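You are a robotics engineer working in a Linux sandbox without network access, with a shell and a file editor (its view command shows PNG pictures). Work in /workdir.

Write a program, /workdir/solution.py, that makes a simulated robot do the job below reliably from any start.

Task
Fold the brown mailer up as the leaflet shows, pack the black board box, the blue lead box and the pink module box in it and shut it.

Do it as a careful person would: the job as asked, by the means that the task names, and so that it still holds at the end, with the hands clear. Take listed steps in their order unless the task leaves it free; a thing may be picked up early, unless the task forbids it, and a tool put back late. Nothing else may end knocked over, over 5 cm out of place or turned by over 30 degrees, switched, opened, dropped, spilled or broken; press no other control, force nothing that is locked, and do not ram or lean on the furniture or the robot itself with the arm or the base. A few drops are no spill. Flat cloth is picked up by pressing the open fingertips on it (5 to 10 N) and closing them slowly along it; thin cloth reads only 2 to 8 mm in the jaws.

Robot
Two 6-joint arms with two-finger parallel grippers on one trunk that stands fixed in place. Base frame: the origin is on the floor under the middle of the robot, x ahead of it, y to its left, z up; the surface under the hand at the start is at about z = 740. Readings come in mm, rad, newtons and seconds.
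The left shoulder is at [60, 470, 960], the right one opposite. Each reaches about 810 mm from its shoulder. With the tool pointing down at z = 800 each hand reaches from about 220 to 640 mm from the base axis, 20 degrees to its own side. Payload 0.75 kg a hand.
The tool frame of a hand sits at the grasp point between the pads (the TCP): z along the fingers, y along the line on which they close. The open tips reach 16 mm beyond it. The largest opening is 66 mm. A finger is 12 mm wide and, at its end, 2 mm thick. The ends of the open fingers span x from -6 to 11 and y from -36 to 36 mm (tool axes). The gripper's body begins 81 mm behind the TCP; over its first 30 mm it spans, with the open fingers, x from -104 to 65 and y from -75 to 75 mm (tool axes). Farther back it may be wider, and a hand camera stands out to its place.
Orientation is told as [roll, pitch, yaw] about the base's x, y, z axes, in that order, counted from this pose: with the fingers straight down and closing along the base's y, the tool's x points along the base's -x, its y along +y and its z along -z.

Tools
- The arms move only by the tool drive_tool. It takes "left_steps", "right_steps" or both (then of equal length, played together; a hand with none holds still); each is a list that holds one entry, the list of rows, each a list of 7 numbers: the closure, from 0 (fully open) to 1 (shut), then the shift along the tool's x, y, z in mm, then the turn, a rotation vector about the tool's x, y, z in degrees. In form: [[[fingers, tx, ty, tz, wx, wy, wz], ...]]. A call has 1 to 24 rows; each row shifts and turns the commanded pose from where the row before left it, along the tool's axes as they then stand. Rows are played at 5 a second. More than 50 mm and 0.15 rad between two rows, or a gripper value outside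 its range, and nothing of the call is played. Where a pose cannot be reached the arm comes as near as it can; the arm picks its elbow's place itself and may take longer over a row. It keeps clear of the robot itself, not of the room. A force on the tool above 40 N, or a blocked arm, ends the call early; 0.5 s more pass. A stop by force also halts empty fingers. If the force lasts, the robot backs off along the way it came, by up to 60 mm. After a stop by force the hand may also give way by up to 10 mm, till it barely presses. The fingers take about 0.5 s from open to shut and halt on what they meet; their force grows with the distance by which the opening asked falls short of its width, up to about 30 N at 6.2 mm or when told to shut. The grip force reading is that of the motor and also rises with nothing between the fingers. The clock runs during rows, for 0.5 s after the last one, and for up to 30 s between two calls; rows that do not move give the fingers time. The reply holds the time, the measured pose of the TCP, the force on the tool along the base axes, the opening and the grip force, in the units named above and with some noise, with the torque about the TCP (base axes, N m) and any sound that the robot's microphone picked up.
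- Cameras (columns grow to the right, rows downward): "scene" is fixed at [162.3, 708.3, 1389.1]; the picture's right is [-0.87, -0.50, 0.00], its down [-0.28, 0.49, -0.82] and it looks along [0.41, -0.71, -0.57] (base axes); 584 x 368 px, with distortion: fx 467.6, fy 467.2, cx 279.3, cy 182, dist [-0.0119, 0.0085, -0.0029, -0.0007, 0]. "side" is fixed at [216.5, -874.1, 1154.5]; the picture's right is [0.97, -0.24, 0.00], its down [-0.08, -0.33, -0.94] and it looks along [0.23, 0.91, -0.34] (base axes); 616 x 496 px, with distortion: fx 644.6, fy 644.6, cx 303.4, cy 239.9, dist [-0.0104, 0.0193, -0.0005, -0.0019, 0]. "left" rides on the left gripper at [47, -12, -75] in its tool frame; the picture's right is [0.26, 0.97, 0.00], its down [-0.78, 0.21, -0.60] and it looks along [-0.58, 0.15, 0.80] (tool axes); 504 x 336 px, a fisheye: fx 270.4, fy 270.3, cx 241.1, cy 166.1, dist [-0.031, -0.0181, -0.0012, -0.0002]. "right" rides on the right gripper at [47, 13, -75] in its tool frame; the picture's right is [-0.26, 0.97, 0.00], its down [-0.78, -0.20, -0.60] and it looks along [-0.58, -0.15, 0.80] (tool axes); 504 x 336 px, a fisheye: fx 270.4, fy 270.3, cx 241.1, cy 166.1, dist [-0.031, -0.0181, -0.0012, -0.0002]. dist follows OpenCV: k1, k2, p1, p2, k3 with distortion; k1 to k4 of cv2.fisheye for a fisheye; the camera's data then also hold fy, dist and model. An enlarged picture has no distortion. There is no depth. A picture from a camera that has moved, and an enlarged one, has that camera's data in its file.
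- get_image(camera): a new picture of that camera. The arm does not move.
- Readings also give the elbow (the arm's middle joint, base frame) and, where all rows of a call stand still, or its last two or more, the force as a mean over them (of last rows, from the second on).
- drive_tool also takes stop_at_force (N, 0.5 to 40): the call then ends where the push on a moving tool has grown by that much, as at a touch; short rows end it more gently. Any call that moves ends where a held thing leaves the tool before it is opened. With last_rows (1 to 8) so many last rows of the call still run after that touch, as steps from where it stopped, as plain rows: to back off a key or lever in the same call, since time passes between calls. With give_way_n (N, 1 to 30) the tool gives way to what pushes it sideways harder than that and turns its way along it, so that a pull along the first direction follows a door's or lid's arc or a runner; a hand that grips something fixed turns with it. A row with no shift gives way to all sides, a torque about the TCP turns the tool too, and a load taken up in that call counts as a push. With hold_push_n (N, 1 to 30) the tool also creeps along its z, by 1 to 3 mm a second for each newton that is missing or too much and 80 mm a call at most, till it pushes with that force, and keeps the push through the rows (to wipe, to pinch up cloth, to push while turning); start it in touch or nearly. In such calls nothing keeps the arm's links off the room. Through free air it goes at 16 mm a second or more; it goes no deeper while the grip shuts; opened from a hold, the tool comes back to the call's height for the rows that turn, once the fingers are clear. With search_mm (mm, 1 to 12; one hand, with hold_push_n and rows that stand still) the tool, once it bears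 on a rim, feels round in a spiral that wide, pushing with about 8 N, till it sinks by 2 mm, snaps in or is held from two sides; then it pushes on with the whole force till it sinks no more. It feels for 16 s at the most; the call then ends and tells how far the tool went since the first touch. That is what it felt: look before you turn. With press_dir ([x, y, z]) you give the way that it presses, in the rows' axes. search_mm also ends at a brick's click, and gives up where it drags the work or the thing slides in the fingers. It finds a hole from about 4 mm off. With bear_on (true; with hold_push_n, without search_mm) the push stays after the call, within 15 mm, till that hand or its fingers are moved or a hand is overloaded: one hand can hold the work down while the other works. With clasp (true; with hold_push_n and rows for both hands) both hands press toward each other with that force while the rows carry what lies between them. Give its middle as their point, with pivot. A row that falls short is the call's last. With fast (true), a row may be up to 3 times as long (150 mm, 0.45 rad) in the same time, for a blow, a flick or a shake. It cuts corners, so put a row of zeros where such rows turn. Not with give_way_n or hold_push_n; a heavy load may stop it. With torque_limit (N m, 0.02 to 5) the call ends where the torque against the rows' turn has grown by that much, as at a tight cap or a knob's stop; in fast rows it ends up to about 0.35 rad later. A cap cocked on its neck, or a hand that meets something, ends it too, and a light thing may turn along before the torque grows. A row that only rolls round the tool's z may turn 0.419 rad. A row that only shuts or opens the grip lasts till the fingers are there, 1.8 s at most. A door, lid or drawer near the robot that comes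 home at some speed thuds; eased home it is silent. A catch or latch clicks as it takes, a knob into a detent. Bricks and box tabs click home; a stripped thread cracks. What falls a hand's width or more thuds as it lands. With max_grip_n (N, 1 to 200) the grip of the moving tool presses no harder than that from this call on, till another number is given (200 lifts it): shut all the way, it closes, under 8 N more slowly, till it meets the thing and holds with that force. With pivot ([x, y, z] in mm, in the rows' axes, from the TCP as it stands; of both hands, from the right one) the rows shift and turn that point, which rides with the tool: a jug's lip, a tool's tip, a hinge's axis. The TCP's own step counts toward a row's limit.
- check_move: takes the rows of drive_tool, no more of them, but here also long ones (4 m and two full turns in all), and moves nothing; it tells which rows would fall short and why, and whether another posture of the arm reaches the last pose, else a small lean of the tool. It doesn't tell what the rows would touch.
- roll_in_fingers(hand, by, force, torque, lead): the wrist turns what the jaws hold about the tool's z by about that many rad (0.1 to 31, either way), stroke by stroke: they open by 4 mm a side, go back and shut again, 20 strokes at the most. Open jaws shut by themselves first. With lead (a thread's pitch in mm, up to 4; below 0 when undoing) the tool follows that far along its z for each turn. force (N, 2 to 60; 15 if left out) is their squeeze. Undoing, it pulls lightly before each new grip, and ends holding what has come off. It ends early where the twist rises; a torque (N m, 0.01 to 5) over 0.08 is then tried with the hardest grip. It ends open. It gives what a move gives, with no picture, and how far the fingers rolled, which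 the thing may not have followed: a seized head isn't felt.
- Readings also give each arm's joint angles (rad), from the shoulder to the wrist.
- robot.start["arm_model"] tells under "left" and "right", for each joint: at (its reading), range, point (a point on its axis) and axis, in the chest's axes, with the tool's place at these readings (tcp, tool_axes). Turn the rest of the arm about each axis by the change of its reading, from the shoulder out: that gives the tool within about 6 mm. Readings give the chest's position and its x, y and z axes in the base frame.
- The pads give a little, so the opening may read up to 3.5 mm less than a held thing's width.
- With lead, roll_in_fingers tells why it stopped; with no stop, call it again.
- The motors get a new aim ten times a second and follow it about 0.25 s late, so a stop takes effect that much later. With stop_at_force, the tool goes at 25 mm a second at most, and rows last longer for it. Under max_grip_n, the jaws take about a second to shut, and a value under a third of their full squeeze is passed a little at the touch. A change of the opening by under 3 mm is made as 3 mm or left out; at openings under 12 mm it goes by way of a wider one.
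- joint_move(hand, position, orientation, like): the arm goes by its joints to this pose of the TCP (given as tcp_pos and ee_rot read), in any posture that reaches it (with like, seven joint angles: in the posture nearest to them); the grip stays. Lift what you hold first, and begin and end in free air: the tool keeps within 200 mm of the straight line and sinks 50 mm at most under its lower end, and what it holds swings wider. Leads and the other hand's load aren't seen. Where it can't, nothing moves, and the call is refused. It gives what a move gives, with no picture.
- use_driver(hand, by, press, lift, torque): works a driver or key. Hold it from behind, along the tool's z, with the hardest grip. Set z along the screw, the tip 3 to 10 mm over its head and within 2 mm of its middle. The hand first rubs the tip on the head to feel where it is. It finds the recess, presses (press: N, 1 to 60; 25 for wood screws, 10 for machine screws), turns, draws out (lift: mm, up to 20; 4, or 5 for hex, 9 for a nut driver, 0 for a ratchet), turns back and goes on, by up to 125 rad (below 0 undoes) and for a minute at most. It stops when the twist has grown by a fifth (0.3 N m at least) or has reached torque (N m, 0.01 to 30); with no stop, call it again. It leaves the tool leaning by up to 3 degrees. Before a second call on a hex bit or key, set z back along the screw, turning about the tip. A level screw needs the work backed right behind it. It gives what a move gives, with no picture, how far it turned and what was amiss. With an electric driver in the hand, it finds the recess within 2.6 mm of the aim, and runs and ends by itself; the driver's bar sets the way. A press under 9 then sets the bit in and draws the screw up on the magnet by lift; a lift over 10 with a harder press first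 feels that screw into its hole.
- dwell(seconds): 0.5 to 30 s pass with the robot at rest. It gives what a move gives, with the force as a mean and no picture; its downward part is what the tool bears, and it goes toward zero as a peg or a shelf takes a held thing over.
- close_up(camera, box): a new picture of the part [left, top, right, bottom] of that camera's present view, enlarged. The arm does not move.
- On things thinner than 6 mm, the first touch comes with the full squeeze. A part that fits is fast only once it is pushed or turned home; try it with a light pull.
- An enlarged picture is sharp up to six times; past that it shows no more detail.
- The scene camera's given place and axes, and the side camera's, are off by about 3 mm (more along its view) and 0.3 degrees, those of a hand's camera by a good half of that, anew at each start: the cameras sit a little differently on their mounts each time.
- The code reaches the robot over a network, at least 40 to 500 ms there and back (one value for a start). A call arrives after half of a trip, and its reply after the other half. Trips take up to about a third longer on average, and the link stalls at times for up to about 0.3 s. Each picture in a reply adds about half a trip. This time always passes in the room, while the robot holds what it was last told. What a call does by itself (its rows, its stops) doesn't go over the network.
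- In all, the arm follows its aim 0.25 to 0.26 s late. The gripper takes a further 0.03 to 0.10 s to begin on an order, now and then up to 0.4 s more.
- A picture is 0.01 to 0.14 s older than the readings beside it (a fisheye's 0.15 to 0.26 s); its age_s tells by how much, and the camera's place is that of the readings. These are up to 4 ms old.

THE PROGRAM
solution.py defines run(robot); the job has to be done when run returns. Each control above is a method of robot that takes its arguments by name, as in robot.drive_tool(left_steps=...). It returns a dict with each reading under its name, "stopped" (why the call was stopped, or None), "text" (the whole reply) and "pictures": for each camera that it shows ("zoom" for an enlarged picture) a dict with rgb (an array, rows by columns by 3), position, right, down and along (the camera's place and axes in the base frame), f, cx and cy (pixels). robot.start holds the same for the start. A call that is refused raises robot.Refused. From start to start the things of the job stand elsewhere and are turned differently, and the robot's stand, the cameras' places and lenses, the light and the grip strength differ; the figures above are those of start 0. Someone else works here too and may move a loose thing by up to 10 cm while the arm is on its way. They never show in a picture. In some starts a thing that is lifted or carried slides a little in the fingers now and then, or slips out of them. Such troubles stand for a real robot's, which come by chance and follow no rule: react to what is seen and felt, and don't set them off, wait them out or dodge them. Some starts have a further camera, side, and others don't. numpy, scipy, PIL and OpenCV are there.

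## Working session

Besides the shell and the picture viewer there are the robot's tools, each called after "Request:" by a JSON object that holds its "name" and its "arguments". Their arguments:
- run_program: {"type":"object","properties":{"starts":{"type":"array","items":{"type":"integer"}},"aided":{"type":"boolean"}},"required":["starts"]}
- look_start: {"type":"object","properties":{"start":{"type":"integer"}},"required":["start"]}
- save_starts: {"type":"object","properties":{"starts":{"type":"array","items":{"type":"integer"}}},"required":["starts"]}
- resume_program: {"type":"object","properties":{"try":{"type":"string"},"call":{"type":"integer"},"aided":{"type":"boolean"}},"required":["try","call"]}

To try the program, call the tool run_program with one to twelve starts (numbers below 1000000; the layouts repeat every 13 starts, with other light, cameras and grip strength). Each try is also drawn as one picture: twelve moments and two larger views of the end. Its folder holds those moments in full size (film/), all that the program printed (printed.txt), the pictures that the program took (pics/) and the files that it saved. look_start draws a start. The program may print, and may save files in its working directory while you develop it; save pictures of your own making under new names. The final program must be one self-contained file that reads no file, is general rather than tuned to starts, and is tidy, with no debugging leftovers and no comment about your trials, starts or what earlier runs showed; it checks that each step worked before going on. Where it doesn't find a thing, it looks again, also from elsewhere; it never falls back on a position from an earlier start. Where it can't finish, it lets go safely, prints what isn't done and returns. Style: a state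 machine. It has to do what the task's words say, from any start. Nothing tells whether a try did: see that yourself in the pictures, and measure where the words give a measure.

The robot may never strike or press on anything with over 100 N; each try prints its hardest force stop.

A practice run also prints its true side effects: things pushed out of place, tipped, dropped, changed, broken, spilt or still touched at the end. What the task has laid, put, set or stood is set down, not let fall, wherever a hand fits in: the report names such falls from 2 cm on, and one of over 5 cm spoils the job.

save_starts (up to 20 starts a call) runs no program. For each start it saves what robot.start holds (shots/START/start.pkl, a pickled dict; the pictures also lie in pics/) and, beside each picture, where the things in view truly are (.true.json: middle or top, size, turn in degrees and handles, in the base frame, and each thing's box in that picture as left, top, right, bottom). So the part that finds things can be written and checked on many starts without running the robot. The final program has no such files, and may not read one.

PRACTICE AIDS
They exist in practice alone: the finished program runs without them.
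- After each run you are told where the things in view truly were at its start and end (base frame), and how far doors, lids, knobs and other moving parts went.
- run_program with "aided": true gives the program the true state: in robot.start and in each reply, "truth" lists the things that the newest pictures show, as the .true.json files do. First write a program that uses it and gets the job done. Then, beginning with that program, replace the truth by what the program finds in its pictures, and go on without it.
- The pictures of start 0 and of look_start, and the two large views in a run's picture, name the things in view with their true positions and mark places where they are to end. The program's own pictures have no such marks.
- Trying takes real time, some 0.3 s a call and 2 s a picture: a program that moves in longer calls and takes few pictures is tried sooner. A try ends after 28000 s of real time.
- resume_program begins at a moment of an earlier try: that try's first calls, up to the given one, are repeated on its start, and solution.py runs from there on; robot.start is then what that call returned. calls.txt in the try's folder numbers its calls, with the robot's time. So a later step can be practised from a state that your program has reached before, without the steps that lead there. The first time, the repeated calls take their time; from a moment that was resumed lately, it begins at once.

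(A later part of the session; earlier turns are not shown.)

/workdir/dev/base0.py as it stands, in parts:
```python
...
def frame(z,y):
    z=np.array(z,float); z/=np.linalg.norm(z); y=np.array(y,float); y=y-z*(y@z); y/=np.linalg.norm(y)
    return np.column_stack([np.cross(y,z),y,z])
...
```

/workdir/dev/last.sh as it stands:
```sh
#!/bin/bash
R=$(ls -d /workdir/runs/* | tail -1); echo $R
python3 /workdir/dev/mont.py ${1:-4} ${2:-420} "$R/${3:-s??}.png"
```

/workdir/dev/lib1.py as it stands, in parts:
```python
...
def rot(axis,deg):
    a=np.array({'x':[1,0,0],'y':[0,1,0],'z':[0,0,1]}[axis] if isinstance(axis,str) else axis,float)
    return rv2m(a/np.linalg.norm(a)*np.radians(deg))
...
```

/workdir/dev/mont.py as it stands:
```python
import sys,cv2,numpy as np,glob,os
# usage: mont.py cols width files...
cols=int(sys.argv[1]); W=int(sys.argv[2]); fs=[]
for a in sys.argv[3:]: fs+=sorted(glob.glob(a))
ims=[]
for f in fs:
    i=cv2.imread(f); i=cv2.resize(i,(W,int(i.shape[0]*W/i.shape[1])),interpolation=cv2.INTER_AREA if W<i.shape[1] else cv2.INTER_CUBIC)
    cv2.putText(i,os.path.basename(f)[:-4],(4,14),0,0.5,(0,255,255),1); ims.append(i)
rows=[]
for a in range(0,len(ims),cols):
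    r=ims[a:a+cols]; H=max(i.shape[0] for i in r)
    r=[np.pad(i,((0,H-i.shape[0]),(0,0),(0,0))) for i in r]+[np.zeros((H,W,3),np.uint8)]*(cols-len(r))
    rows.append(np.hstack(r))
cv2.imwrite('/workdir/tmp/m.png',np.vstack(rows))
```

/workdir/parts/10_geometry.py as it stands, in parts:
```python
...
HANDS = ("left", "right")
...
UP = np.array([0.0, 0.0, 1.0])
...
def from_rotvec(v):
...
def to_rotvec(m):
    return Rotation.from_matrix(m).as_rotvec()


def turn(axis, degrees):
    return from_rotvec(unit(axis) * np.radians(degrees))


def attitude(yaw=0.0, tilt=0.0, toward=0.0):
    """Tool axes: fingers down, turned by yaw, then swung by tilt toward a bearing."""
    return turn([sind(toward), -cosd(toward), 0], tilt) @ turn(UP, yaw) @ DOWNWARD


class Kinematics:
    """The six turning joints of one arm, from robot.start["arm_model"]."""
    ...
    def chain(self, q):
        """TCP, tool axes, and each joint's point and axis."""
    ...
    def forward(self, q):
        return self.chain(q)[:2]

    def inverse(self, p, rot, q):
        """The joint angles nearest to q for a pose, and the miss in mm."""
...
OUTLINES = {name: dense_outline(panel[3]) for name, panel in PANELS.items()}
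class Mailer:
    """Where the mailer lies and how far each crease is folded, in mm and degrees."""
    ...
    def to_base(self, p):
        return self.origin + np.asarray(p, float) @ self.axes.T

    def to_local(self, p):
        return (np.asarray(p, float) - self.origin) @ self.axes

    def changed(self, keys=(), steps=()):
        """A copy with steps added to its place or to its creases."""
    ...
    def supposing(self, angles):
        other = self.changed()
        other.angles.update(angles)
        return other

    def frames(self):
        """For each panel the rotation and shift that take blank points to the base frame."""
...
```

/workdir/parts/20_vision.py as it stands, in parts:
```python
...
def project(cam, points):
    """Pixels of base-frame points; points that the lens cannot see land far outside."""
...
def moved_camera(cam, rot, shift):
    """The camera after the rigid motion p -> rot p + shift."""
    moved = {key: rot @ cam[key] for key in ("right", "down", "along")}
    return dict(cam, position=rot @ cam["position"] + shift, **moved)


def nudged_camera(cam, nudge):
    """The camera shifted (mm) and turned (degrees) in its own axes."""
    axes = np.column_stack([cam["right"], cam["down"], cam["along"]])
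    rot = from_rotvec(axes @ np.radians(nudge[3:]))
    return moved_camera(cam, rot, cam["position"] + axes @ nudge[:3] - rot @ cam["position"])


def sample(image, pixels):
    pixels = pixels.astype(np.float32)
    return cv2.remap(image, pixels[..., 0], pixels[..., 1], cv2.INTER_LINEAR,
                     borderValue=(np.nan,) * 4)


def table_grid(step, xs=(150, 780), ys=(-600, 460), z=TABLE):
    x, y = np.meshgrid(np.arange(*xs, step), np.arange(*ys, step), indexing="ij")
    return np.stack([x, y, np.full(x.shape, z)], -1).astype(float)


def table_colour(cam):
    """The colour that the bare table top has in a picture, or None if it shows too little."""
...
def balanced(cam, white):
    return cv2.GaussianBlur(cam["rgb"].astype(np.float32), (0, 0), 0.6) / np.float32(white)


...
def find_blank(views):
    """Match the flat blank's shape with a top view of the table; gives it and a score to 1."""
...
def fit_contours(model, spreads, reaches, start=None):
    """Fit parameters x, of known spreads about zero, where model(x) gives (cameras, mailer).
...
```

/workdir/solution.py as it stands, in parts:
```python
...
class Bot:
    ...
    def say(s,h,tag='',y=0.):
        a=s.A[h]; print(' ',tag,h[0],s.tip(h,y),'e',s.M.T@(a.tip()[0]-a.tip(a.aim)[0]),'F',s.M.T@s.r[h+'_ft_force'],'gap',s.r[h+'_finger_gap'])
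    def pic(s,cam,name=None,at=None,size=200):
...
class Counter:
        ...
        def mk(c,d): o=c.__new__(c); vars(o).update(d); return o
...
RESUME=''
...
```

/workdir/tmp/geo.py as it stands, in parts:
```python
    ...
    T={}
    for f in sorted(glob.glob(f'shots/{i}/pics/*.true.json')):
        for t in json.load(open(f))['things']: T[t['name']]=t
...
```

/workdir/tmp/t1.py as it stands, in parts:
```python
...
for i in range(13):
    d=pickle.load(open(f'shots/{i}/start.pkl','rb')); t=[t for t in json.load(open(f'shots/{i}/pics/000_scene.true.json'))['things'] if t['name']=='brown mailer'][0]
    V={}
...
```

```bash
cd /workdir; cat > tmp/t2.py <<'E'
exec(open('parts/10_geometry.py').read()+open('parts/20_vision.py').read())
import pickle,glob
np.set_printoptions(precision=1,suppress=True,linewidth=160)
for f in sorted(glob.glob('runs/007_start4/c*.pkl')):
    d=pickle.load(open(f,'rb')); h='left' if 'left' in f else 'right'; r=d['r']
    print(f[-12:],np.array(r[h+'_tcp_pos']),np.degrees(r[h+'_ee_rot']),np.degrees(r[h+'_joint angles'])[[0,1,3,4,5,6]])
print(d['pic'].keys(), d['pic'].get('age_s'))
print(pickle.load(open('runs/007_start4/log.pkl','rb')).keys() if isinstance(pickle.load(open('runs/007_start4/log.pkl','rb')),dict) else 'list')
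E
python3 tmp/t2.py; python3 dev/mont.py 6 300 'runs/007_start4/c*.png'; ls runs/007_start4 | head -8; nproc
```

```text
/c00left.pkl [382.8 -31.  858.2] [-40.    0.5  -5.1] [48.1 39.7 78.5 45.2 42.  13.9]
/c01left.pkl [395.6  63.4 874.9] [-37.6  -6.4 -57.1] [ 37.2  45.1  63.9  37.6  82.1 -31.2]
/c02left.pkl [ 343.5 -135.6  850.4] [-47.    0.4  55.4] [ 72.5  51.   61.8 -47.8  37.  159.6]
/c03left.pkl [300.2 -52.9 870.9] [ -5.  -10.8 -25.2] [66.5 42.2 62.5 -3.6 64.  42. ]
/c04left.pkl [373.6 -55.5 886.7] [-37.3  22.4  44.2] [55.5 33.9 84.4 30.1 23.1 83.5]
/c05left.pkl [356.8  65.7 885.9] [-44.6   5.6 -32. ] [ 37.4  34.7  84.3  48.6  70.1 -13.6]
/c06left.pkl [355.5  -3.6 871.6] [-47.9   4.9   4.1] [47.6 30.3 97.6 69.2 32.7 -0.8]
/c07left.pkl [324.9   7.9 890.5] [-47.4  12.2  -3.6] [46.3 28.1 97.4 64.1 45.2  3.9]
/c08left.pkl [338.4  -6.1 908.4] [-46.5  18.3  23.3] [ 51.4  23.2 102.2  68.1  25.6  26.3]
/c09left.pkl [ 412.2 -136.7  885.6] [-36.3   3.4  35.3] [60.  57.1 38.1 -0.4 48.4 96.5]
/c10left.pkl [404.7 -40.3 866.5] [-43.8  17.3   5.5] [44.6 44.7 70.4 53.  49.7 26.6]
/c11left.pkl [ 356.9 -138.8  917.2] [-37.1  12.6  55.1] [ 66.9  47.   52.4 -14.4  43.7 133.4]
c12right.pkl [ 391.9 -280.7  887.7] [24.4 -2.3 46.5] [ 18.2  18.3 103.1  23.8  70.4 -39.3]
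c13right.pkl [ 363.9 -271.2  884.4] [37.4 12.2 19.6] [ 14.3  18.7 109.6  38.2  72.3 -20. ]
c14right.pkl [ 329.6 -262.6  886. ] [ 8.6  4.1 42.4] [ 33.    9.1 113.9   8.8  62.7 -13.6]
c15right.pkl [ 397.6 -230.5  860.9] [14.1 -3.1 42.1] [ 28.5  20.7 102.7  17.   58.2 -23.3]
c16right.pkl [ 332.6 -233.   846.9] [43.5  3.6 21.1] [ 18.7  19.7 120.6  52.9  59.4 -37.2]
c17right.pkl [ 460.  -116.2  857.1] [ -1.2   8.1 -45.9] [38.5 43.9 61.5  8.3 76.6 82.3]
c18right.pkl [ 276.2 -309.8  862.9] [ 10.9 -16.4  50.5] [ 23.9  -7.4 143.   28.3  38.2 -49.6]
c19right.pkl [ 421.  -188.8  885.3] [34.  11.7 -8. ] [ 23.7  21.6 102.8  44.   54.4   9.1]
c20right.pkl [ 365.9 -178.5  886.7] [ 0.5 -0.6  7.6] [43.6 18.9 98.5  0.1 61.9 35.9]
c21right.pkl [ 352.3 -183.7  925.3] [ 18.1  13.8 -15.2] [ 33.9  11.1 105.3  25.4  60.8  39.3]
c22right.pkl [366.3 -68.7 854.8] [  3.    2.9 -56.7] [ 51.9  34.   79.8   2.   62.4 107.8]
c23right.pkl [ 336.5 -177.2  909.5] [ 4.4  8.8 11.9] [42.6 17.3 96.8  8.7 71.4 27.8]
dict_keys(['position', 'right', 'down', 'along', 'f', 'cx', 'cy', 'fy', 'dist', 'model', 'age_s', 'rgb']) 0.176
dict_keys(['log', 'arm_model'])
c00left.pkl
c00left.png
c01left.pkl
c01left.png
c02left.pkl
c02left.png
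c03left.pkl
c03left.png
2
```

View /workdir/tmp/m.png

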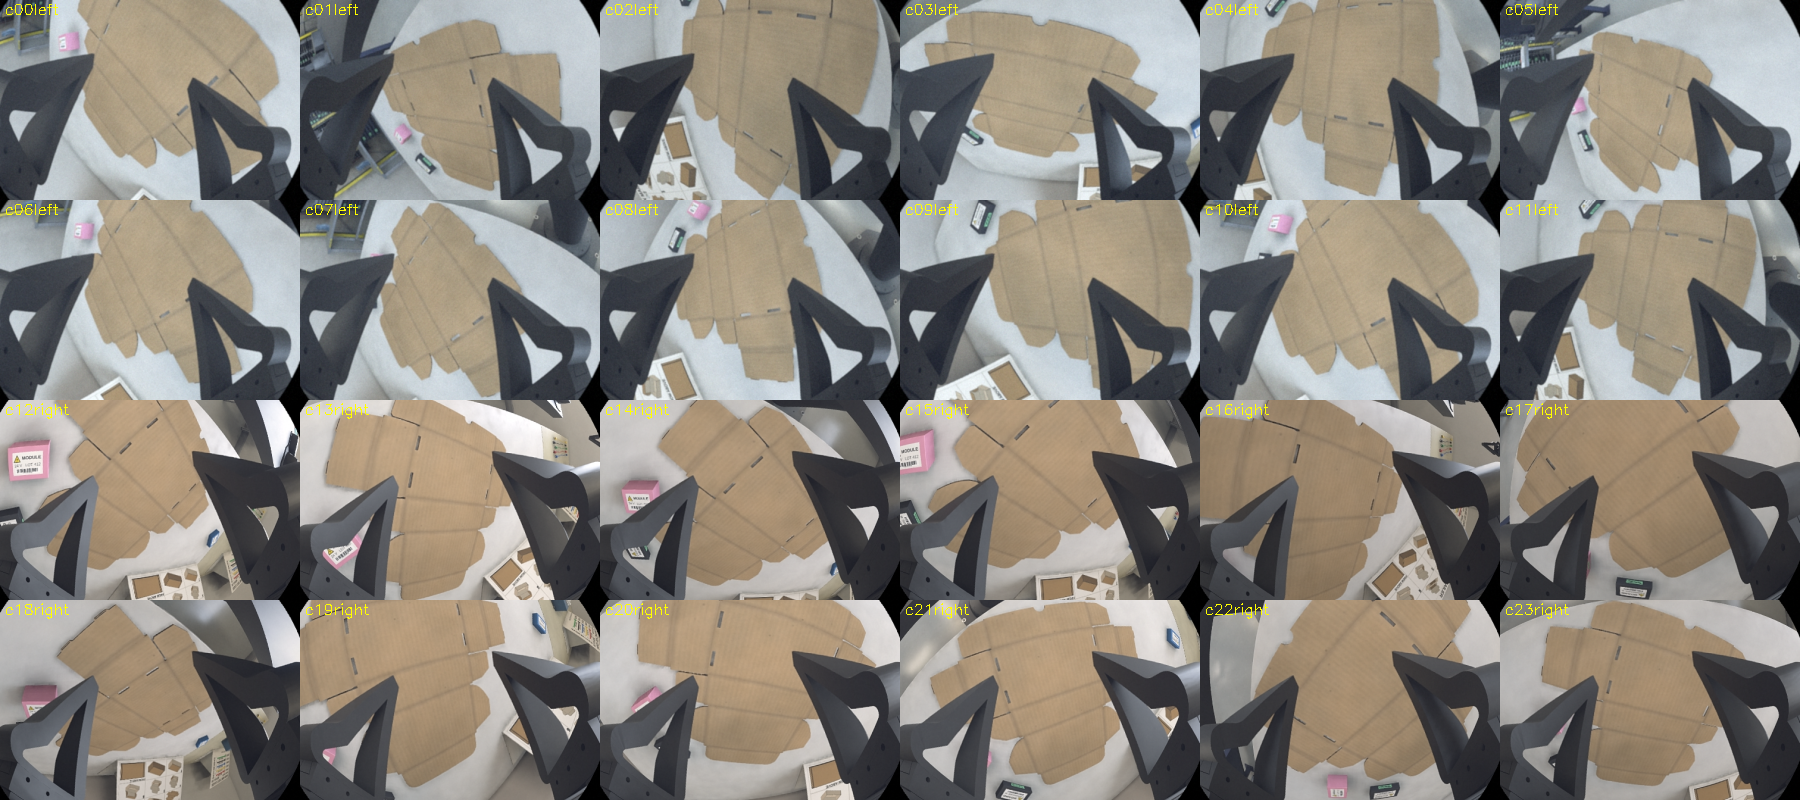

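```bash
cd /workdir; cat > tmp/t2.py <<'E'
exec(open('parts/10_geometry.py').read()+open('parts/20_vision.py').read())
import pickle,glob,time,json
np.set_printoptions(precision=1,suppress=True,linewidth=160)
rng=np.random.default_rng(0)
for st in (0,4):
    S=pickle.load(open(f'shots/{st}/start.pkl','rb')); K={h:Kinematics(S,h) for h in HANDS}
    t=[t for t in json.load(open(f'shots/{st}/pics/000_scene.true.json'))['things'] if t['name']=='brown mailer'][0]
    V=[]
    for f in sorted(glob.glob(f'runs/007_start{st}/c*.pkl')):
        d=pickle.load(open(f,'rb')); h='left' if 'left' in f else 'right'; p=d['pic']
        V.append(dict(p,name=h,q=np.array(d['r'][h+'_joint angles'])[Kinematics.JOINTS],colours=balanced(p,table_colour(p))))
    F=[dict(S['pictures'][c],name=c,colours=balanced(S['pictures'][c],table_colour(S['pictures'][c]))) for c in('scene','side')]
    m0,_=find_blank(F[:1])
    def place(v,off,nud):
        v=nudged_camera(v,nud)
        if 'q' not in v: return v
        p,R=K[v['name']].forward(v['q']); p2,R2=K[v['name']].forward(v['q']+np.radians(off)); rot=R2@R.T
        return moved_camera(v,rot,p2-rot@p)
    def cal(views,reaches):
        def model(x):
            o={'left':x[3:9],'right':x[9:15]}; n={'left':x[15:21],'right':x[21:27],'scene':x[27:33],'side':x[33:39]}
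            return [place(v,o.get(v['name']),n[v['name']]) for v in views],m0.changed(('x','y','heading'),x[:3])
        sp=[15,15,4]+[1.5,.7,.7,3,.7,3]*2+[1.7,1.7,1.7,.18,.18,.18]*2+[3,3,6,.3,.3,.3]*2
        x,sd,n=fit_contours(model,sp,reaches); return x,sd,n,model(x)[1]
    def tips(x,m):
        out=[]
        for v in V:
            h=v['name']; p,R=K[h].forward(v['q']+np.radians(x[3:9] if h=='left' else x[9:15])); out.append(m.to_local(p+16*R[:,2]))
        return np.array(out)
    t0=time.time(); x,sd,n,m=cal(V+F[:1],[40,30,20,12,6,4,3]); ref=tips(x,m)
    print(st,'all',np.array([m.x,m.y,m.heading-90])-[*t['centre'][:2],t['yaw']],x[3:15],n,round(time.time()-t0,1)); print(sd[:15],x[15:27])
    for k in range(5):
        I=list(rng.choice(12,4,replace=False))+list(12+rng.choice(12,4,replace=False))
        t0=time.time(); x,sd,n,m=cal([V[i] for i in I]+F[:1],[40,30,20,12,6,4,3]); e=tips(x,m)-ref
        print('  ',np.array([m.x,m.y,m.heading-90])-[*t['centre'][:2],t['yaw']],x[3:15],n,np.abs(e).max(0),round(time.time()-t0,1))
E
OMP_NUM_THREADS=1 python3 tmp/t2.py
```

```text
0 all [ 0.6 -1.8  0.1] [-1.5 -0.5  0.5  3.7  0.5  1.6 -0.1 -0.  -0.2 -0.1  0.4 -1.7] 3693 7.4
[0.3 0.3 0.1 0.  0.1 0.1 0.  0.  0.2 0.  0.1 0.1 0.  0.1 0.2] [-0.1 -0.6  0.7 -0.1  0.   0.  -1.1  0.6 -0.3  0.1  0.1  0.1]
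   [ 0.9 -1.7  0. ] [-1.5 -0.1  0.3  3.6  0.4  1.6 -0.1  0.  -0.1 -0.1  0.2 -1.8] 1390 [0.6 0.7 2.8] 2.9
   [ 0.3 -0.4 -0. ] [-1.6 -0.4  0.4  3.7  0.6  1.5  0.   0.  -0.1 -0.1  0.2 -1.5] 1448 [0.8 1.3 0.7] 2.8
   [ 2.6 -1.7  0. ] [-1.6 -0.1  0.1  3.6  0.5  1.4 -0.2  0.1 -0.5 -0.1  0.6 -1.6] 1422 [0.8 1.1 2. ] 3.2
   [ 1.4 -3.3  0.1] [-1.3 -0.2 -0.   3.6  0.7  1.9 -0.3 -0.2  0.1 -0.   0.2 -1.9] 1469 [1.9 0.8 0.8] 3.5
   [ 1.2 -0.8 -0. ] [-1.7 -0.3  0.5  3.6  0.3  1.3 -0.1 -0.  -0.  -0.   0.2 -1.7] 1332 [1.2 0.9 2. ] 3.5
4 all [ 1.6 -0.6  0. ] [-0.2  0.1 -0.4  1.  -0.5 -0.8 -2.3 -0.  -0.3  5.1  0.7 -4.5] 3969 9.8
[0.4 0.4 0.1 0.  0.1 0.1 0.  0.  0.2 0.  0.1 0.1 0.  0.  0.2] [ 1.2  0.7 -3.3  0.1  0.   0.  -1.   0.1 -1.4 -0.2  0.1  0.1]
   [ 0.8 -1.7  0.2] [-0.1  0.1 -0.4  1.  -0.5 -0.6 -2.1 -0.1  0.   4.9  0.5 -4.4] 1553 [2.2 1.2 1.5] 3.4
   [1.1 1.8 0.4] [-0.4 -0.6  0.2  0.9 -0.3 -0.7 -2.1 -0.1 -0.1  5.2  0.3 -4.6] 1519 [2.3 2.4 3.7] 3.5
   [ 1.6 -1.8  0.3] [-0.1  0.1 -0.4  1.  -0.5 -0.6 -2.3 -0.1 -0.3  5.1  0.8 -4.7] 1481 [1.7 1.3 1.1] 3.4
   [0.3 0.5 0.1] [-0.2 -0.1 -0.3  1.3 -0.5 -1.1 -2.  -0.2 -0.2  5.1  0.6 -4.3] 1541 [1.9 0.8 1.9] 3.4
   [ 1.7 -2.2  0.3] [-0.1  0.  -0.3  1.  -0.6 -0.5 -2.4 -0.1 -0.4  5.1  0.9 -4.8] 1551 [1.5 1.9 0.8] 2.4
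```

```bash
cd /workdir; cat > tmp/t3.py <<'E'
exec(open('parts/10_geometry.py').read()+open('parts/20_vision.py').read())
import pickle,glob,time,json
ims=[]
for i in range(13):
    T={}
    for f in glob.glob(f'shots/{i}/pics/*.true.json'):
        for t in json.load(open(f))['things']: T[t['name']]=t
    if i==0: print([ (k) for k in T if 'mailer' not in k]); print(T['blue lead box'])
    S=pickle.load(open(f'shots/{i}/start.pkl','rb'))
    g=table_grid(2.,(100,800),(-600,500))
    a=[sample(S['pictures'][c]['rgb'].astype('f4'),project(S['pictures'][c],g)) for c in ('scene','side')]
    a=[np.nan_to_num(x) for x in a]; im=np.where((a[0].sum(-1)>a[1].sum(-1))[...,None],a[0],a[1]) if 0 else a[0]
    im=np.ascontiguousarray(np.where((a[0].sum(-1)<200)[...,None],a[1],a[0]).astype('u1')[...,::-1])
    def dr(P,c): cv2.polylines(im,[np.round(((P[:,:2]-[100,-600])/2)[:,::-1]).astype('i4')],True,c,1)
    m=Mailer(350,-30,0)
    for n,o in OUTLINES.items(): dr(m.to_base(o),(0,0,255))
    for k,t in T.items():
        if k.endswith('box') and 'goal' not in k:
            s=t['size']; P=np.array([[1,1,0],[1,-1,0],[-1,-1,0],[-1,1,0]])*np.array(s)/2@turn(UP,t['yaw']).T+t['centre']; dr(P,(0,255,0))
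    im=np.ascontiguousarray(im[::-1,::-1]); cv2.putText(im,str(i),(4,20),0,.7,(0,255,255),2); ims.append(cv2.resize(im,None,fx=.8,fy=.8,interpolation=cv2.INTER_AREA))
ims+=[ims[0]*0]*3
cv2.imwrite('tmp/m.png',np.vstack([np.hstack(ims[i:i+4]) for i in range(0,16,4)]))
E
python3 tmp/t3.py
```

```text
['black board box', 'blue lead box', 'pink module box']
{'name': 'blue lead box', 'centre': [441.0, 276.0, 750.0], 'size': [80.0, 46.0, 21.0], 'yaw': 47.0, 'tilt': 0, 'foot_top_z': [740.0, 761.0], 'box': [296, 122, 329, 181]}
```

View /workdir/tmp/m.png

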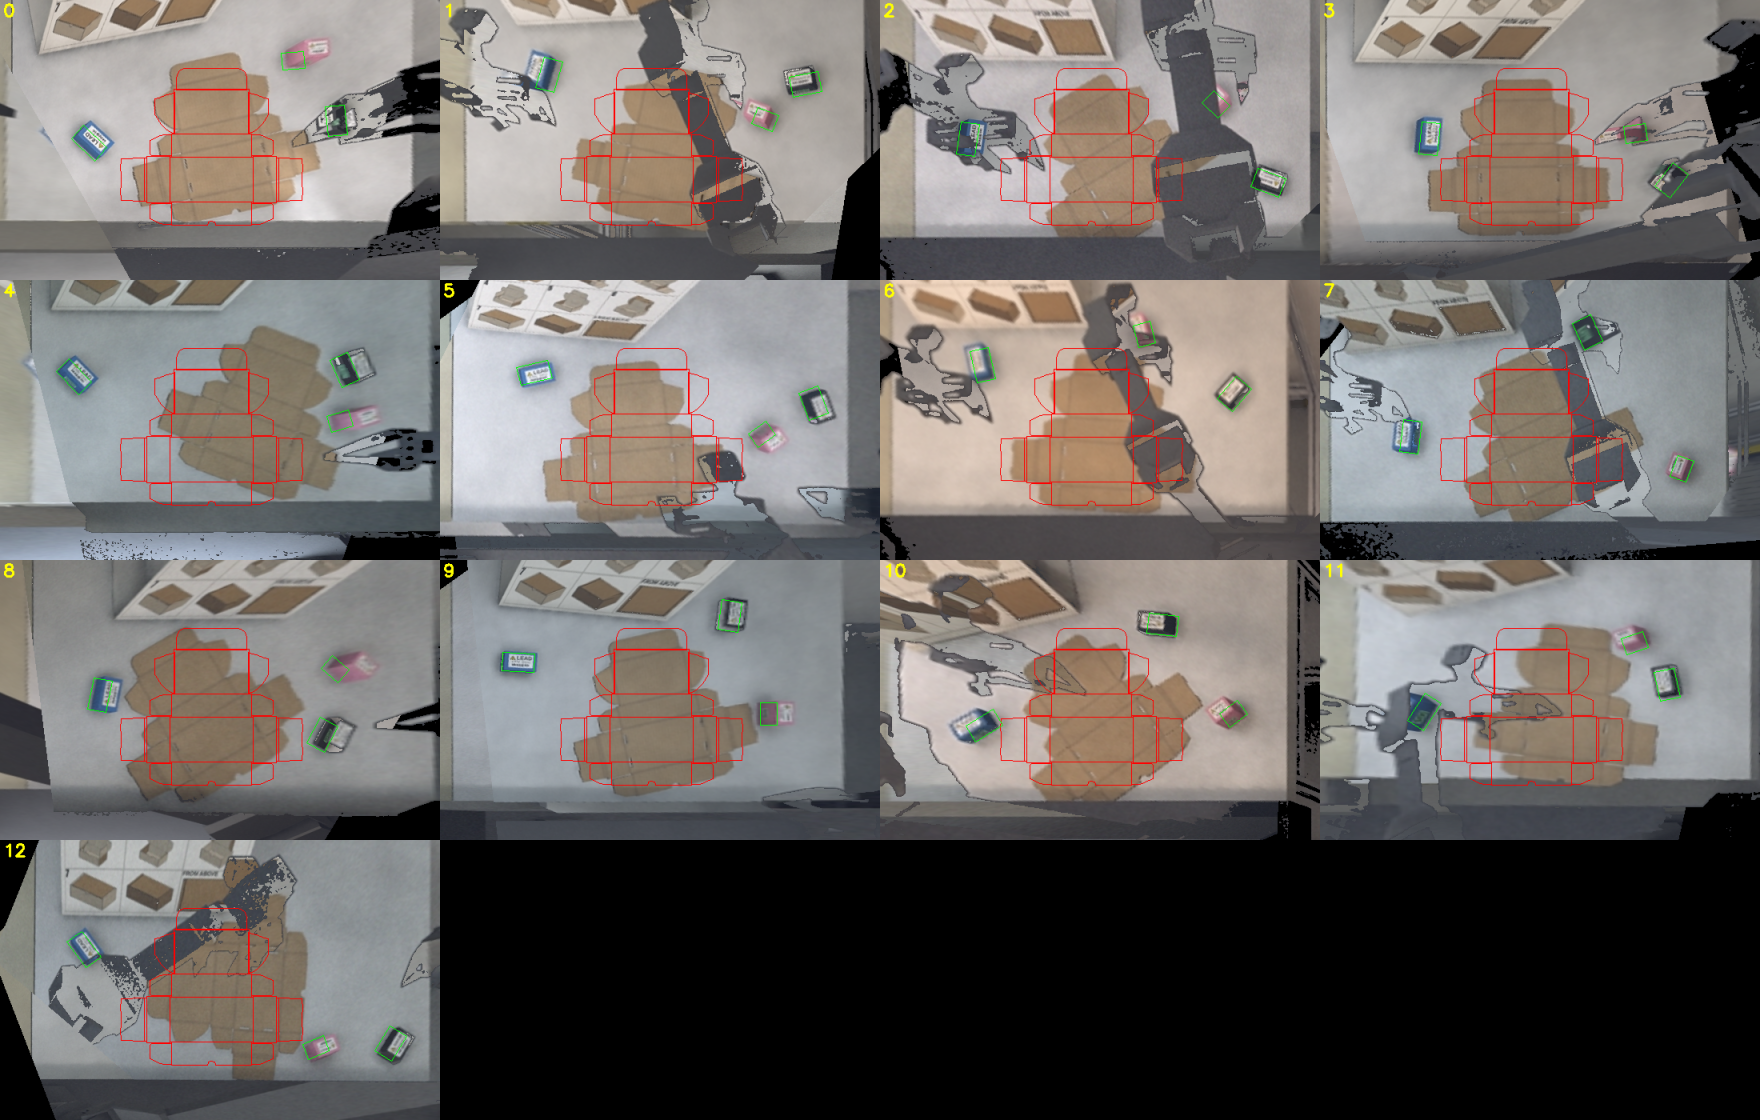

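```bash
cd /workdir; cat > parts/30_motion.py <<'E'


# ---------------------------------------------------------------- arms

TIP = 16.0      # from the TCP to the fingertips
JAW = 33.0      # from the TCP to one open finger


class Trouble(Exception):
    """A step did not go as meant."""


class Goal:
    """A waypoint of the fingertips, in the base frame. What is left out stays as it is.

    finger picks a point beside the middle, force is what the tips are to push with,
    pace is the mm per row and rows the least number of rows."""

    def __init__(self, point=None, axes=None, shift=(0, 0, 0), grip=None, force=None,
                 finger=0.0, pace=30.0, rows=1):
        self.point, self.axes, self.shift, self.finger = point, axes, shift, finger
        self.grip, self.force, self.pace, self.rows = grip, force, pace, rows


class Arm:
    """One soft arm: its joints as read, as aimed at, and the pose that is commanded."""

    STIFFNESS = np.array([43.0, 265.0, 227.0, 10.0, 37.0, 10.4])    # N m per rad
    DEAD_BAND = np.radians([0.1, 0.08, 0.1, 0.25, 0.2, 0.5])

    def __init__(self, start, hand):
        self.kin = Kinematics(start, hand)
        self.q = self.kin.home
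        self.offsets, self.sense, self.grip = np.zeros(6), np.zeros(6), 0.0
        self.let_be()

    def let_be(self):
        """Take the place where the arm stands as its aim and command."""
        self.aim, self.command = self.q, self.kin.forward(self.q)
        self.force, self.trim = np.zeros(3), np.zeros(6)

    def pose(self, q=None):
        """The true fingertip point and tool axes."""
        tcp, axes = self.kin.forward((self.q if q is None else q) + self.offsets)
        return tcp + TIP * axes[:, 2], axes

    def lag(self):
        return self.pose()[0] - self.pose(self.aim)[0]

    def solve(self, tip, axes, q):
        q, miss = self.kin.inverse(tip - TIP * axes[:, 2], axes, q + self.offsets)
        return q - self.offsets, miss

    def plan(self, goals):
        """Joint angles, grip and force, row by row."""
        (tip, axes), q, grip, force = self.pose(self.aim), self.aim, self.grip, self.force
        steps = []
        for goal in goals:
            start = tip + goal.finger * axes[:, 1]
            way = (start if goal.point is None else goal.point) + goal.shift - start
            swing = np.zeros(3) if goal.axes is None else to_rotvec(axes.T @ goal.axes)
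            gain = np.zeros(3) if goal.force is None else goal.force - force
            grip = grip if goal.grip is None else goal.grip
            count = int(np.ceil(max(goal.rows, np.linalg.norm(way) / goal.pace,
                                    np.linalg.norm(swing) / 0.105)))
            for part in np.arange(1, count + 1) / count:
                now = axes @ from_rotvec(swing * part)
                tip = start + way * part - goal.finger * now[:, 1]
                q, miss = self.solve(tip, now, q)
                steps.append((q, grip, force + gain * part))
            if miss > 6:
                raise Trouble(f"the place {np.round(tip)} is out of reach")
            axes, force = now, force + gain
        return steps

    def lead(self, q, force):
        """How far the joints must be commanded ahead to beat friction and to push."""
        tcp, axes, points, joints = self.kin.chain(q + self.offsets)
        torque = np.cross(joints, tcp + TIP * axes[:, 2] - points) @ force / 1000
        shoulder = np.interp(np.hypot(*(tcp - points[1])[:2]), [330, 600], [0.5, 1.3])
        friction = np.where(self.sense > 0, [0.3, 0.45, 0.35, 0.2, 0.15, 0.2],
                            [0.3, shoulder, 0.4, 0.2, 0.15, 0.2])
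        return torque / self.STIFFNESS + np.radians(friction) * self.sense + self.trim

    def row(self, q, grip, force):
        self.sense = np.clip(self.sense + (q - self.aim) / np.radians(0.1), -1, 1)
        self.aim, self.grip, self.force = q, grip, force
        (tcp, axes), (new_tcp, new_axes) = self.command, self.kin.forward(q + self.lead(q, force))
        shift, swing = axes.T @ (new_tcp - tcp), to_rotvec(axes.T @ new_axes)
        scale = 1 / max(1, np.linalg.norm(shift) / 49.5, np.linalg.norm(swing) / 0.149)
        self.command = (tcp + axes @ shift * scale, axes @ from_rotvec(swing * scale))
        return [float(grip), *(shift * scale).tolist(), *np.degrees(swing * scale).tolist()]

    def correct(self):
        """Lead on the joints that stick short of their aim."""
        miss = self.aim - self.q
        off = np.abs(miss) > self.DEAD_BAND
        onward = np.sign(miss) == np.sign(self.sense)
        self.trim = np.where(off, (self.trim + 0.8 * miss) * onward, self.trim)
        self.sense = np.where(off, np.sign(miss), self.sense)
        return [(self.aim, self.grip, self.force)]


class Body:
    """Both arms, moved along waypoints."""

    def __init__(self, robot):
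        self.robot, self.reply = robot, robot.start
        self.arms = {hand: Arm(robot.start, hand) for hand in HANDS}

    def move(self, ways, settle=False, **options):
        """ways gives a list of goals for each hand that is to move; they run together."""
        plans = {hand: self.arms[hand].plan(goals) for hand, goals in ways.items()}
        for hand in ways:
            self.arms[hand].trim = np.zeros(6)
        self.play(plans, **options)
        for _ in range(3 if settle else 0):
            lagging = [hand for hand in ways if np.linalg.norm(self.arms[hand].lag()) > 1.2]
            if lagging:
                self.play({hand: self.arms[hand].correct() for hand in lagging})

    def play(self, plans, **options):
        length = max(map(len, plans.values()))
        for first in range(0, length, 24):
            indices = range(first, min(first + 24, length))
            steps = {hand + "_steps": [[self.arms[hand].row(*plan[min(i, len(plan) - 1)])
                                        for i in indices]] for hand, plan in plans.items()}
            self.reply = self.robot.drive_tool(**steps, **options)
            for hand, arm in self.arms.items():
                arm.q = np.array(self.reply[hand + "_joint angles"])[Kinematics.JOINTS]
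            if self.reply["stopped"]:
                for hand in plans:
                    self.arms[hand].let_be()
                raise Trouble(f"the arm was stopped: {self.reply['stopped']}")

    def gap(self, hand):
        return self.reply[hand + "_finger_gap"]


# ---------------------------------------------------------------- cameras

class Eyes:
    """Takes pictures and knows how far each camera sits from its given place."""

    PLACE = ("x", "y", "heading")

    def __init__(self, robot, arms):
        self.robot, self.arms = robot, arms
        self.fixed = [name for name in ("scene", "side") if name in robot.start["pictures"]]
        self.nudges = {name: np.zeros(6) for name in [*HANDS, *self.fixed]}
        self.white = {}

    def shoot(self, name):
        view = dict(self.robot.get_image(camera=name)["pictures"][name], name=name)
        if name in HANDS:
            view["q"] = self.arms[name].q
        return view

    def learn_colours(self, views):
        for name in {view["name"] for view in views}:
            found = [table_colour(view) for view in views if view["name"] == name]
            found = [colour for colour in found if colour is not None]
            self.white[name] = np.median(found, 0) if found else np.full(3, 180.0)
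        for view in views:
            view["colours"] = balanced(view, self.white[view["name"]])

    def placed(self, view):
        """A picture with its camera's true place."""
        cam = nudged_camera(view, self.nudges[view["name"]])
        if view["name"] not in HANDS:
            return cam
        arm = self.arms[view["name"]]
        tcp, axes = arm.kin.forward(view["q"])
        true_tcp, true_axes = arm.kin.forward(view["q"] + arm.offsets)
        rot = true_axes @ axes.T
        return moved_camera(cam, rot, true_tcp - rot @ tcp)

    def look(self, *names):
        views = [self.shoot(name) for name in names]
        return [self.placed(dict(view, colours=balanced(view, self.white[view["name"]])))
                for view in views]

    def calibrate(self, views, mailer):
        """Fit the blank's place, the joints' offsets and the cameras' mounts to the pictures."""
        def model(x):
            blocks = x[3:].reshape(-1, 6)
            for hand, block in zip(HANDS, blocks):
                self.arms[hand].offsets = np.radians(block)
            self.nudges = dict(zip(self.nudges, blocks[2:]))
            return [self.placed(view) for view in views], mailer.changed(self.PLACE, x)

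        spreads = ([15, 15, 4] + [1.5, 0.5, 0.6, 3, 0.7, 3] * 2 + ([1.7] * 3 + [0.18] * 3) * 2
                   + [3, 3, 6, 0.3, 0.3, 0.3] * len(self.fixed))
        x, _, agree = fit_contours(model, spreads, [40, 40, 30, 20, 12, 6, 4, 3])
        return model(x)[1], agree
E
cat > parts/40_job.py <<'E'


# ---------------------------------------------------------------- the job

class Job:
    def __init__(self, robot):
        self.body = Body(robot)
        self.arms, self.move = self.body.arms, self.body.move
        self.eyes = Eyes(robot, self.arms)
        self.mailer = None

    def at(self, hand, u, v, z, pose=None, push=None, finger=0.0, **more):
        """A goal in the mailer's frame, told for the left hand and mirrored for the right."""
        s, m = SIGN[hand], self.mailer
        if pose is not None:
            more["axes"] = m.axes @ attitude(s * pose[0], pose[1], s * pose[2])
        if push is not None:
            more["force"] = m.axes @ (np.array(push, float) * [1, s, 1])
        return Goal(m.to_base([u, s * v, z]), finger=s * finger, **more)

    def survey(self):
        """Find the blank, and learn from it where the hands and cameras truly are."""
        views = [self.eyes.shoot(name) for name in self.eyes.nudges]
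        self.eyes.learn_colours(views)
        blank, score = find_blank(views)
        x, y = np.clip([blank.x, blank.y], [330, -70], [380, 30])
        views = []
        for dx, dy, z, yaw, tilt, toward in ((-30, 150, 160, 30, 35, -90), (0, 140, 120, 0, 20, -90),
                                            (-40, 150, 170, -25, 8, 180), (20, 150, 110, -55, 15, -60),
                                            (50, 190, 140, -85, 0, 0)):
            self.move({hand: [Goal(np.array([x + dx, y + s * dy, TABLE + z]),
                                   attitude(s * yaw, tilt, s * toward), grip=1.0), Goal(rows=2)]
                       for hand, s in SIGN.items()})
            views += [self.eyes.shoot(hand) for hand in HANDS]
        views += [self.eyes.shoot(name) for name in self.eyes.fixed]
        self.eyes.learn_colours(views)
        blank, score = find_blank(views)
        self.mailer, agree = self.eyes.calibrate(views, blank)
        print(score, agree, [np.degrees(a.offsets) for a in self.arms.values()])
E
cat > dev/harness.py <<'E'


# ======== development harness
import pickle, base64, zlib, copy
np.set_printoptions(precision=1, suppress=True, linewidth=170)
class Tap:
    def __init__(s, robot, n=0): s._r=robot; s.n=n; s.start=robot.start; s.Refused=robot.Refused; s.truth={}; s.film=0
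    def __getattr__(s, k):
        def f(**kw):
            r=getattr(s._r,k)(**kw); s.n+=1
            if r.get('truth'): s.truth={t['name']:t for t in r['truth']}
            if k=='drive_tool':
                extra=[l for l in r['text'].split('\n') if l and not l.startswith(('left_','right_','chest','time','left joints','right joints'))]
                if extra: print('   !',s.n,[e[:150] for e in extra])
            return r
        return f
def short(n): return ''.join(w[0] for w in n.split()).upper()
TN={'brown mailer '+k:v for k,v in {'front wall':'front','back wall':'back','lid':'lid','tuck flap':'tuck'}.items()}
for _s in HANDS:
    for k,v in {'front ear':'front ear','back ear':'back ear','outer wall':'outer','wall top':'rim','inner wall':'inner','lid wing':'wing','wing':'wing'}.items(): TN[f'brown mailer {_s} {k}']=f'{_s} {v}'
def see(j, tag='', at=(0,0,50), size=520, cam='side', save=True, use=False):
    tap=j.body.robot
    if cam in HANDS: p=tap.get_image(camera=cam)['pictures'][cam]
    else:
        c=j.cams[cam]; d=j.mailer.to_base(at)-c['position']; z=d@c['along']
        u=c['cx']+c['f']*(d@c['right'])/z; v=c['cy']+c['f']*(d@c['down'])/z; w=c['f']*size/z/2; H,W=c['shape']; h=w*H/W
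        p=tap.close_up(camera=cam,box=[int(b) for b in [max(0,u-w),max(0,v-h),min(W,u+w),min(H,v+h)]])['pictures']['zoom']
    if save: cv2.imwrite(f's{tap.film:02d}.png',p['rgb'][:,:,::-1]); tap.film+=1
    T=tap.truth; m=T.get('brown mailer')
    A={TN.get(n,n):t['now'] for n,t in T.items() if 'now' in t}
    print('T',tap.film-1 if save else '',tag,(*m['centre'],m['yaw']+90,m['tilt']) if m else None,' '.join(f"{n if ' ' not in n else short(n)}={a:.0f}" for n,a in sorted(A.items()) if abs(a)>.5))
    if use and m:
        j.mailer=Mailer(*m['centre'][:2],m['yaw']+90,j.mailer.angles)
        j.mailer.angles.update({k:v for k,v in A.items() if k in j.mailer.angles})
    return A
def say(j, hand, tag='', finger=0.):
    a=j.arms[hand]; p,R=a.pose(); M=j.mailer.axes
    print('  ',tag,hand[0],j.mailer.to_local(p+R[:,1]*finger*SIGN[hand]),'lag',a.lag()@M,'F',np.array(j.body.reply[hand+'_ft_force'])@M,'gap',j.body.gap(hand))
def plain(o):
    if isinstance(o,(Body,Eyes,Arm,Kinematics,Mailer,Job)): return ('@',type(o).__name__,{k:plain(v) for k,v in vars(o).items() if k not in('robot','move') and not(k=='arms' and not isinstance(o,Body))})
    if isinstance(o,dict): return {k:plain(v) for k,v in o.items() if k not in('pictures','rgb','colours','truth')}
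    return o
def revive(o):
    if isinstance(o,tuple) and len(o)==3 and isinstance(o[0],str) and o[0]=='@':
        c=globals()[o[1]]; x=c.__new__(c); vars(x).update(revive(o[2])); return x
    if isinstance(o,dict): return {k:revive(v) for k,v in o.items()}
    return o
def mark(j, tag):
    n=j.body.robot.n; pickle.dump((n,plain(j)),open(f'mark_{tag}.pk','wb')); print('MARK',tag,n)
def begin(robot):
    if RESUME:
        n,st=pickle.loads(zlib.decompress(base64.b64decode(RESUME))); old=revive(st); tap=Tap(robot,n)
        j=Job.__new__(Job); vars(j).update(vars(old))
        j.body.robot=j.eyes.robot=tap; j.arms=j.eyes.arms=j.body.arms; j.move=j.body.move
        return j
    j=Job(Tap(robot)); j.cams={k:dict({a:b for a,b in v.items() if a!='rgb'},shape=v['rgb'].shape[:2]) for k,v in robot.start['pictures'].items()}
    return j
E
cat > dev/mk.py <<'E'
#!/usr/bin/env python3
# mk.py [run mark] < experiment
import sys,glob,base64,zlib,pickle
src=''.join(open(f).read() for f in sorted(glob.glob('/workdir/parts/*.py')))+open('/workdir/dev/harness.py').read()
res=''
if len(sys.argv)>2:
    f=glob.glob(f'/workdir/runs/{sys.argv[1]}*/mark_{sys.argv[2]}.pk')[0]; raw=open(f,'rb').read()
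    res=base64.b64encode(zlib.compress(raw)).decode(); print(f.split('/')[-2],'call',pickle.loads(raw)[0])
exp=sys.stdin.read(); open('/workdir/tmp/exp.py','w').write(exp)
out=src+f'RESUME={res!r}\n'+exp; compile(out,'s','exec'); open('/workdir/solution.py','w').write(out)
E
python3 dev/mk.py <<'E'
def drag(j,x,y,h,press=6):
    m=j.mailer; goal=Mailer(x,y,h,m.angles)
    j.move({a:[j.at(a,0,135,40,(0,20,-90),grip=1.),j.at(a,0,135,12)] for a in HANDS},settle=True)
    j.move({a:[j.at(a,0,135,3,pace=5),j.at(a,0,135,3,push=(0,0,-press),rows=2)] for a in HANDS})
    for a in HANDS: say(j,a,'pressed')
    ways={a:[] for a in HANDS}
    for t in np.linspace(0,1,7)[1:]:
        j.mailer=Mailer(m.x+(x-m.x)*t,m.y+(y-m.y)*t,m.heading+(h-m.heading)*t,m.angles)
        for a in HANDS: ways[a].append(j.at(a,0,135,3,(0,20,-90),pace=10))
    j.move(ways)
    for a in HANDS: say(j,a,'dragged')
    see(j,'drag',save=False)
    j.move({a:[j.at(a,0,135,3,push=(0,0,0)),j.at(a,0,135,15,pace=6),j.at(a,0,160,80)] for a in HANDS})
    see(j,'off',use=True)
def run(robot):
    j=begin(robot); j.survey(); print(vars(j.mailer)['x'],j.mailer.y,j.mailer.heading); see(j)
    drag(j,325,-20,0); mark(j,'a')
    L,R='left','right'
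    j.move({L:[j.at(L,40,70,20,(0,30,-90))],R:[j.at(R,238,100,70,(0,28,-65),grip=0.,finger=33),j.at(R,238,99,12,finger=33)]},settle=True)
    j.move({L:[j.at(L,40,70,3,pace=6),j.at(L,40,70,3,push=(0,0,-22),rows=2)]}); say(j,L,'hold')
    j.move({R:[j.at(R,238,99,.5,push=(0,0,-1),pace=6,finger=33),j.at(R,238,88.5,.5,push=(0,-4,-1),pace=3,finger=33)]}); say(j,R,'edge',33); see(j,at=(120,0,40))
    for a0,a1 in((2,10),(12,24),(26,40)):
        w=[]
        for a in range(a0,a1+1,2):
            rot,sh=j.mailer.supposing({'back':a,'lid':a*.55}).frames()['tuck']; p=j.mailer.to_local(rot@[238,-88.5,.5]+sh)
            w.append(j.at(R,p[0],-p[1],p[2],push=(0,-4,0),finger=33))
        j.move({R:w}); say(j,R,a1,33); see(j,at=(120,0,40))
    j.move({R:[j.at(R,p[0],105,p[2],push=(0,0,0),finger=33,pace=6),j.at(R,p[0],180,p[2]+40,finger=33)]}); see(j,'rel',at=(120,0,40))
E
```

```text
(no output)
```

Request:
{"name": "run_program", "arguments": {"starts": [5], "aided": true}}

```text
start 5: the program ran to its end; ended at 54 s after 45 calls; force stops 0; side effects: sample mailer is still touched; picture: runs/013_start5/film.png
truly, at the start (base frame, mm): brown mailer middle [322.0, 14.0, 741.0], turned -84.0 degrees; black board box middle [491.0, -435.0, 749.0], turned 21.0 degrees; brown mailer inside top [326.0, 15.0, 743.0], turned -84.0 degrees; blue lead box middle [567.0, 263.0, 750.0], turned -77.0 degrees; pink module box middle [413.0, -306.0, 757.0], turned 126.0 degrees; brown mailer back wall middle [407.0, 23.0, 741.0], turned to -0.0 degrees (shut 90.0, open 0.0); brown mailer left outer wall middle [308.0, 146.0, 741.0], turned to -0.0 degrees (shut 90.0, open 0.0); brown mailer left back ear middle [393.0, 147.0, 741.0], turned to 0.0 degrees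 (shut 90.0, open 0.0); brown mailer right inner wall middle [342.0, -181.0, 741.0], turned to 0.0 degrees (shut 90.0, open 0.0); brown mailer right wall top middle [339.0, -150.0, 741.0], turned to 0.0 degrees (shut 90.0, open 0.0); brown mailer front wall middle [237.0, 6.0, 741.0], turned to 0.0 degrees (shut 90.0, open 0.0); brown mailer left wall top middle [305.0, 178.0, 741.0], turned to 0.0 degrees (shut 90.0, open 0.0); brown mailer right outer wall middle [335.0, -118.0, 741.0], turned to -0.0 degrees (shut 90.0, open 0.0); brown mailer left front ear middle [225.0, 130.0, 741.0], turned to -0.0 degrees (shut 90.0, open 0.0); brown mailer lid middle [490.0, 32.0, 741.0], turned to -0.0 degrees (shut 90.0, open 0.0); brown mailer right back ear middle [418.0, -101.0, 741.0], turned to 0.0 degrees (shut 90.0, open 0.0)
truly, at the end (base frame, mm): brown mailer middle [327.0, -17.0, 741.0], turned -88.0 degrees; black board box middle [491.0, -435.0, 749.0], turned 21.0 degrees; brown mailer inside top [331.0, -17.0, 743.0], turned -88.0 degrees; blue lead box middle [567.0, 263.0, 750.0], turned -77.0 degrees; pink module box middle [413.0, -306.0, 757.0], turned 126.0 degrees; brown mailer left back ear middle [406.0, 111.0, 742.0], turned to 0.1 degrees (shut 90.0, open 0.0); brown mailer left outer wall middle [322.0, 116.0, 742.0], turned to 0.1 degrees (shut 90.0, open 0.0); brown mailer back wall middle [413.0, -13.0, 742.0], turned to 0.1 degrees (shut 90.0, open 0.0); brown mailer left wall top middle [320.0, 148.0, 742.0], turned to 0.4 degrees (shut 90.0, open 0.0); brown mailer left inner wall middle [319.0, 180.0, 742.0], turned to -0.0 degrees (shut 90.0, open 0.0); brown mailer left front ear middle [238.0, 104.0, 742.0], turned to 0.1 degrees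 (shut 90.0, open 0.0); brown mailer left lid wing middle [493.0, 103.0, 742.0], turned to 0.0 degrees (shut 90.0, open 0.0); brown mailer front wall middle [242.0, -20.0, 742.0], turned to 0.1 degrees (shut 90.0, open 0.0); brown mailer lid middle [497.0, -10.0, 742.0], turned to -0.1 degrees (shut 90.0, open 0.0); brown mailer right back ear middle [417.0, -138.0, 742.0], turned to 0.0 degrees (shut 90.0, open 0.0); brown mailer right outer wall middle [333.0, -149.0, 742.0], turned to 0.5 degrees (shut 90.0, open 0.0)
truly, parts that move: brown mailer back wall turns from 90 (shut) to 0 (open) degrees: -0 at the start, -0 to 0.1 on the way, 0.1 at the end; brown mailer left outer wall turns from 90 (shut) to 0 (open) degrees: -0 at the start, -0 to 0.1 on the way, 0.1 at the end; brown mailer left back ear turns from 90 (shut) to 0 (open) degrees: 0 at the start, 0 to 0.1 on the way, 0.1 at the end; brown mailer right inner wall turns from 90 (shut) to 0 (open) degrees: 0 at the start, 0 to 0 on the way, -0 at the end; brown mailer right wall top turns from 90 (shut) to 0 (open) degrees: 0 at the start, 0 to 0.2 on the way, 0.2 at the end; brown mailer front wall turns from 90 (shut) to 0 (open) degrees: 0 at the start, 0 to 0.1 on the way, 0.1 at the end; brown mailer left wall top turns from 90 (shut) to 0 (open) degrees: 0 at the start, 0 to 0.5 on the way, 0.4 at the end; brown mailer right outer wall turns from 90 (shut) to 0 (open) degrees: -0 at the start, -0 to 0.5 on the way, 0.5 at the end
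0.8594719767570496 1515 [array([-0.8, -0.6,  0.5,  2.3, -0.9,  6.6]), array([ 0.1, -0.5,  0.5, -0.3, -0.8,  0.6])]
323.62098393762 13.42041830577925 5.622533582962216
T 0  (322.0, 14.0, 741.0, 6.0, 0) 
   pressed l [  0.4 135.3   4.9] lag [0.4 0.3 1.9] F [-0.1  1.6  6.6] gap 0.0
   pressed r [  -2.1 -136.1    3.5] lag [-2.1 -1.1  0.5] F [-1.9 -1.4 11.9] gap 0.0
   dragged l [  0.4 138.    4.9] lag [0.4 3.  1.9] F [-3.3  6.6 12.4] gap 0.0
   dragged r [   1.5 -134.     4.2] lag [1.5 1.  1.2] F [1.1 2.3 2.4] gap 0.0
T  drag (325.0, -15.0, 741.0, 1.0, 0) 
T 1 off (326.0, -17.0, 742.0, 1.0, 0) 
MARK a 31
   hold l [39.7 67.9  6. ] lag [-0.3 -2.1  3. ] F [-0.3 -2.6 24.8] gap 0.0
   edge r [238.6 -84.2   4.1] lag [1.2 4.1 4.2] F [ -3.4 -10.9   6.2] gap 66.0
T 2  (327.0, -17.0, 741.0, 2.0, 0) 
   10 r [210.2 -52.   45.6] lag [-23.6  35.8   3.2] F [ 4.5  3.2 -2.4] gap 65.8
T 3  (327.0, -17.0, 741.0, 2.0, 0) 
   24 r [189.8 -58.5 100.8] lag [-19.2  29.4   3.1] F [ 4.2  2.8 -1.3] gap 65.8
T 4  (327.0, -17.0, 741.0, 2.0, 0) 
   40 r [142.4 -63.8 149.6] lag [-17.6  24.1   3.4] F [ 3.6  2.7 -1.2] gap 65.8
T 5  (327.0, -17.0, 741.0, 2.0, 0) 
T 6 rel (327.0, -17.0, 741.0, 2.0, 0)
```

```bash
cd /workdir; dev/last.sh 3 520 's0[1-3]'
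```

```text
/workdir/runs/013_start5
```

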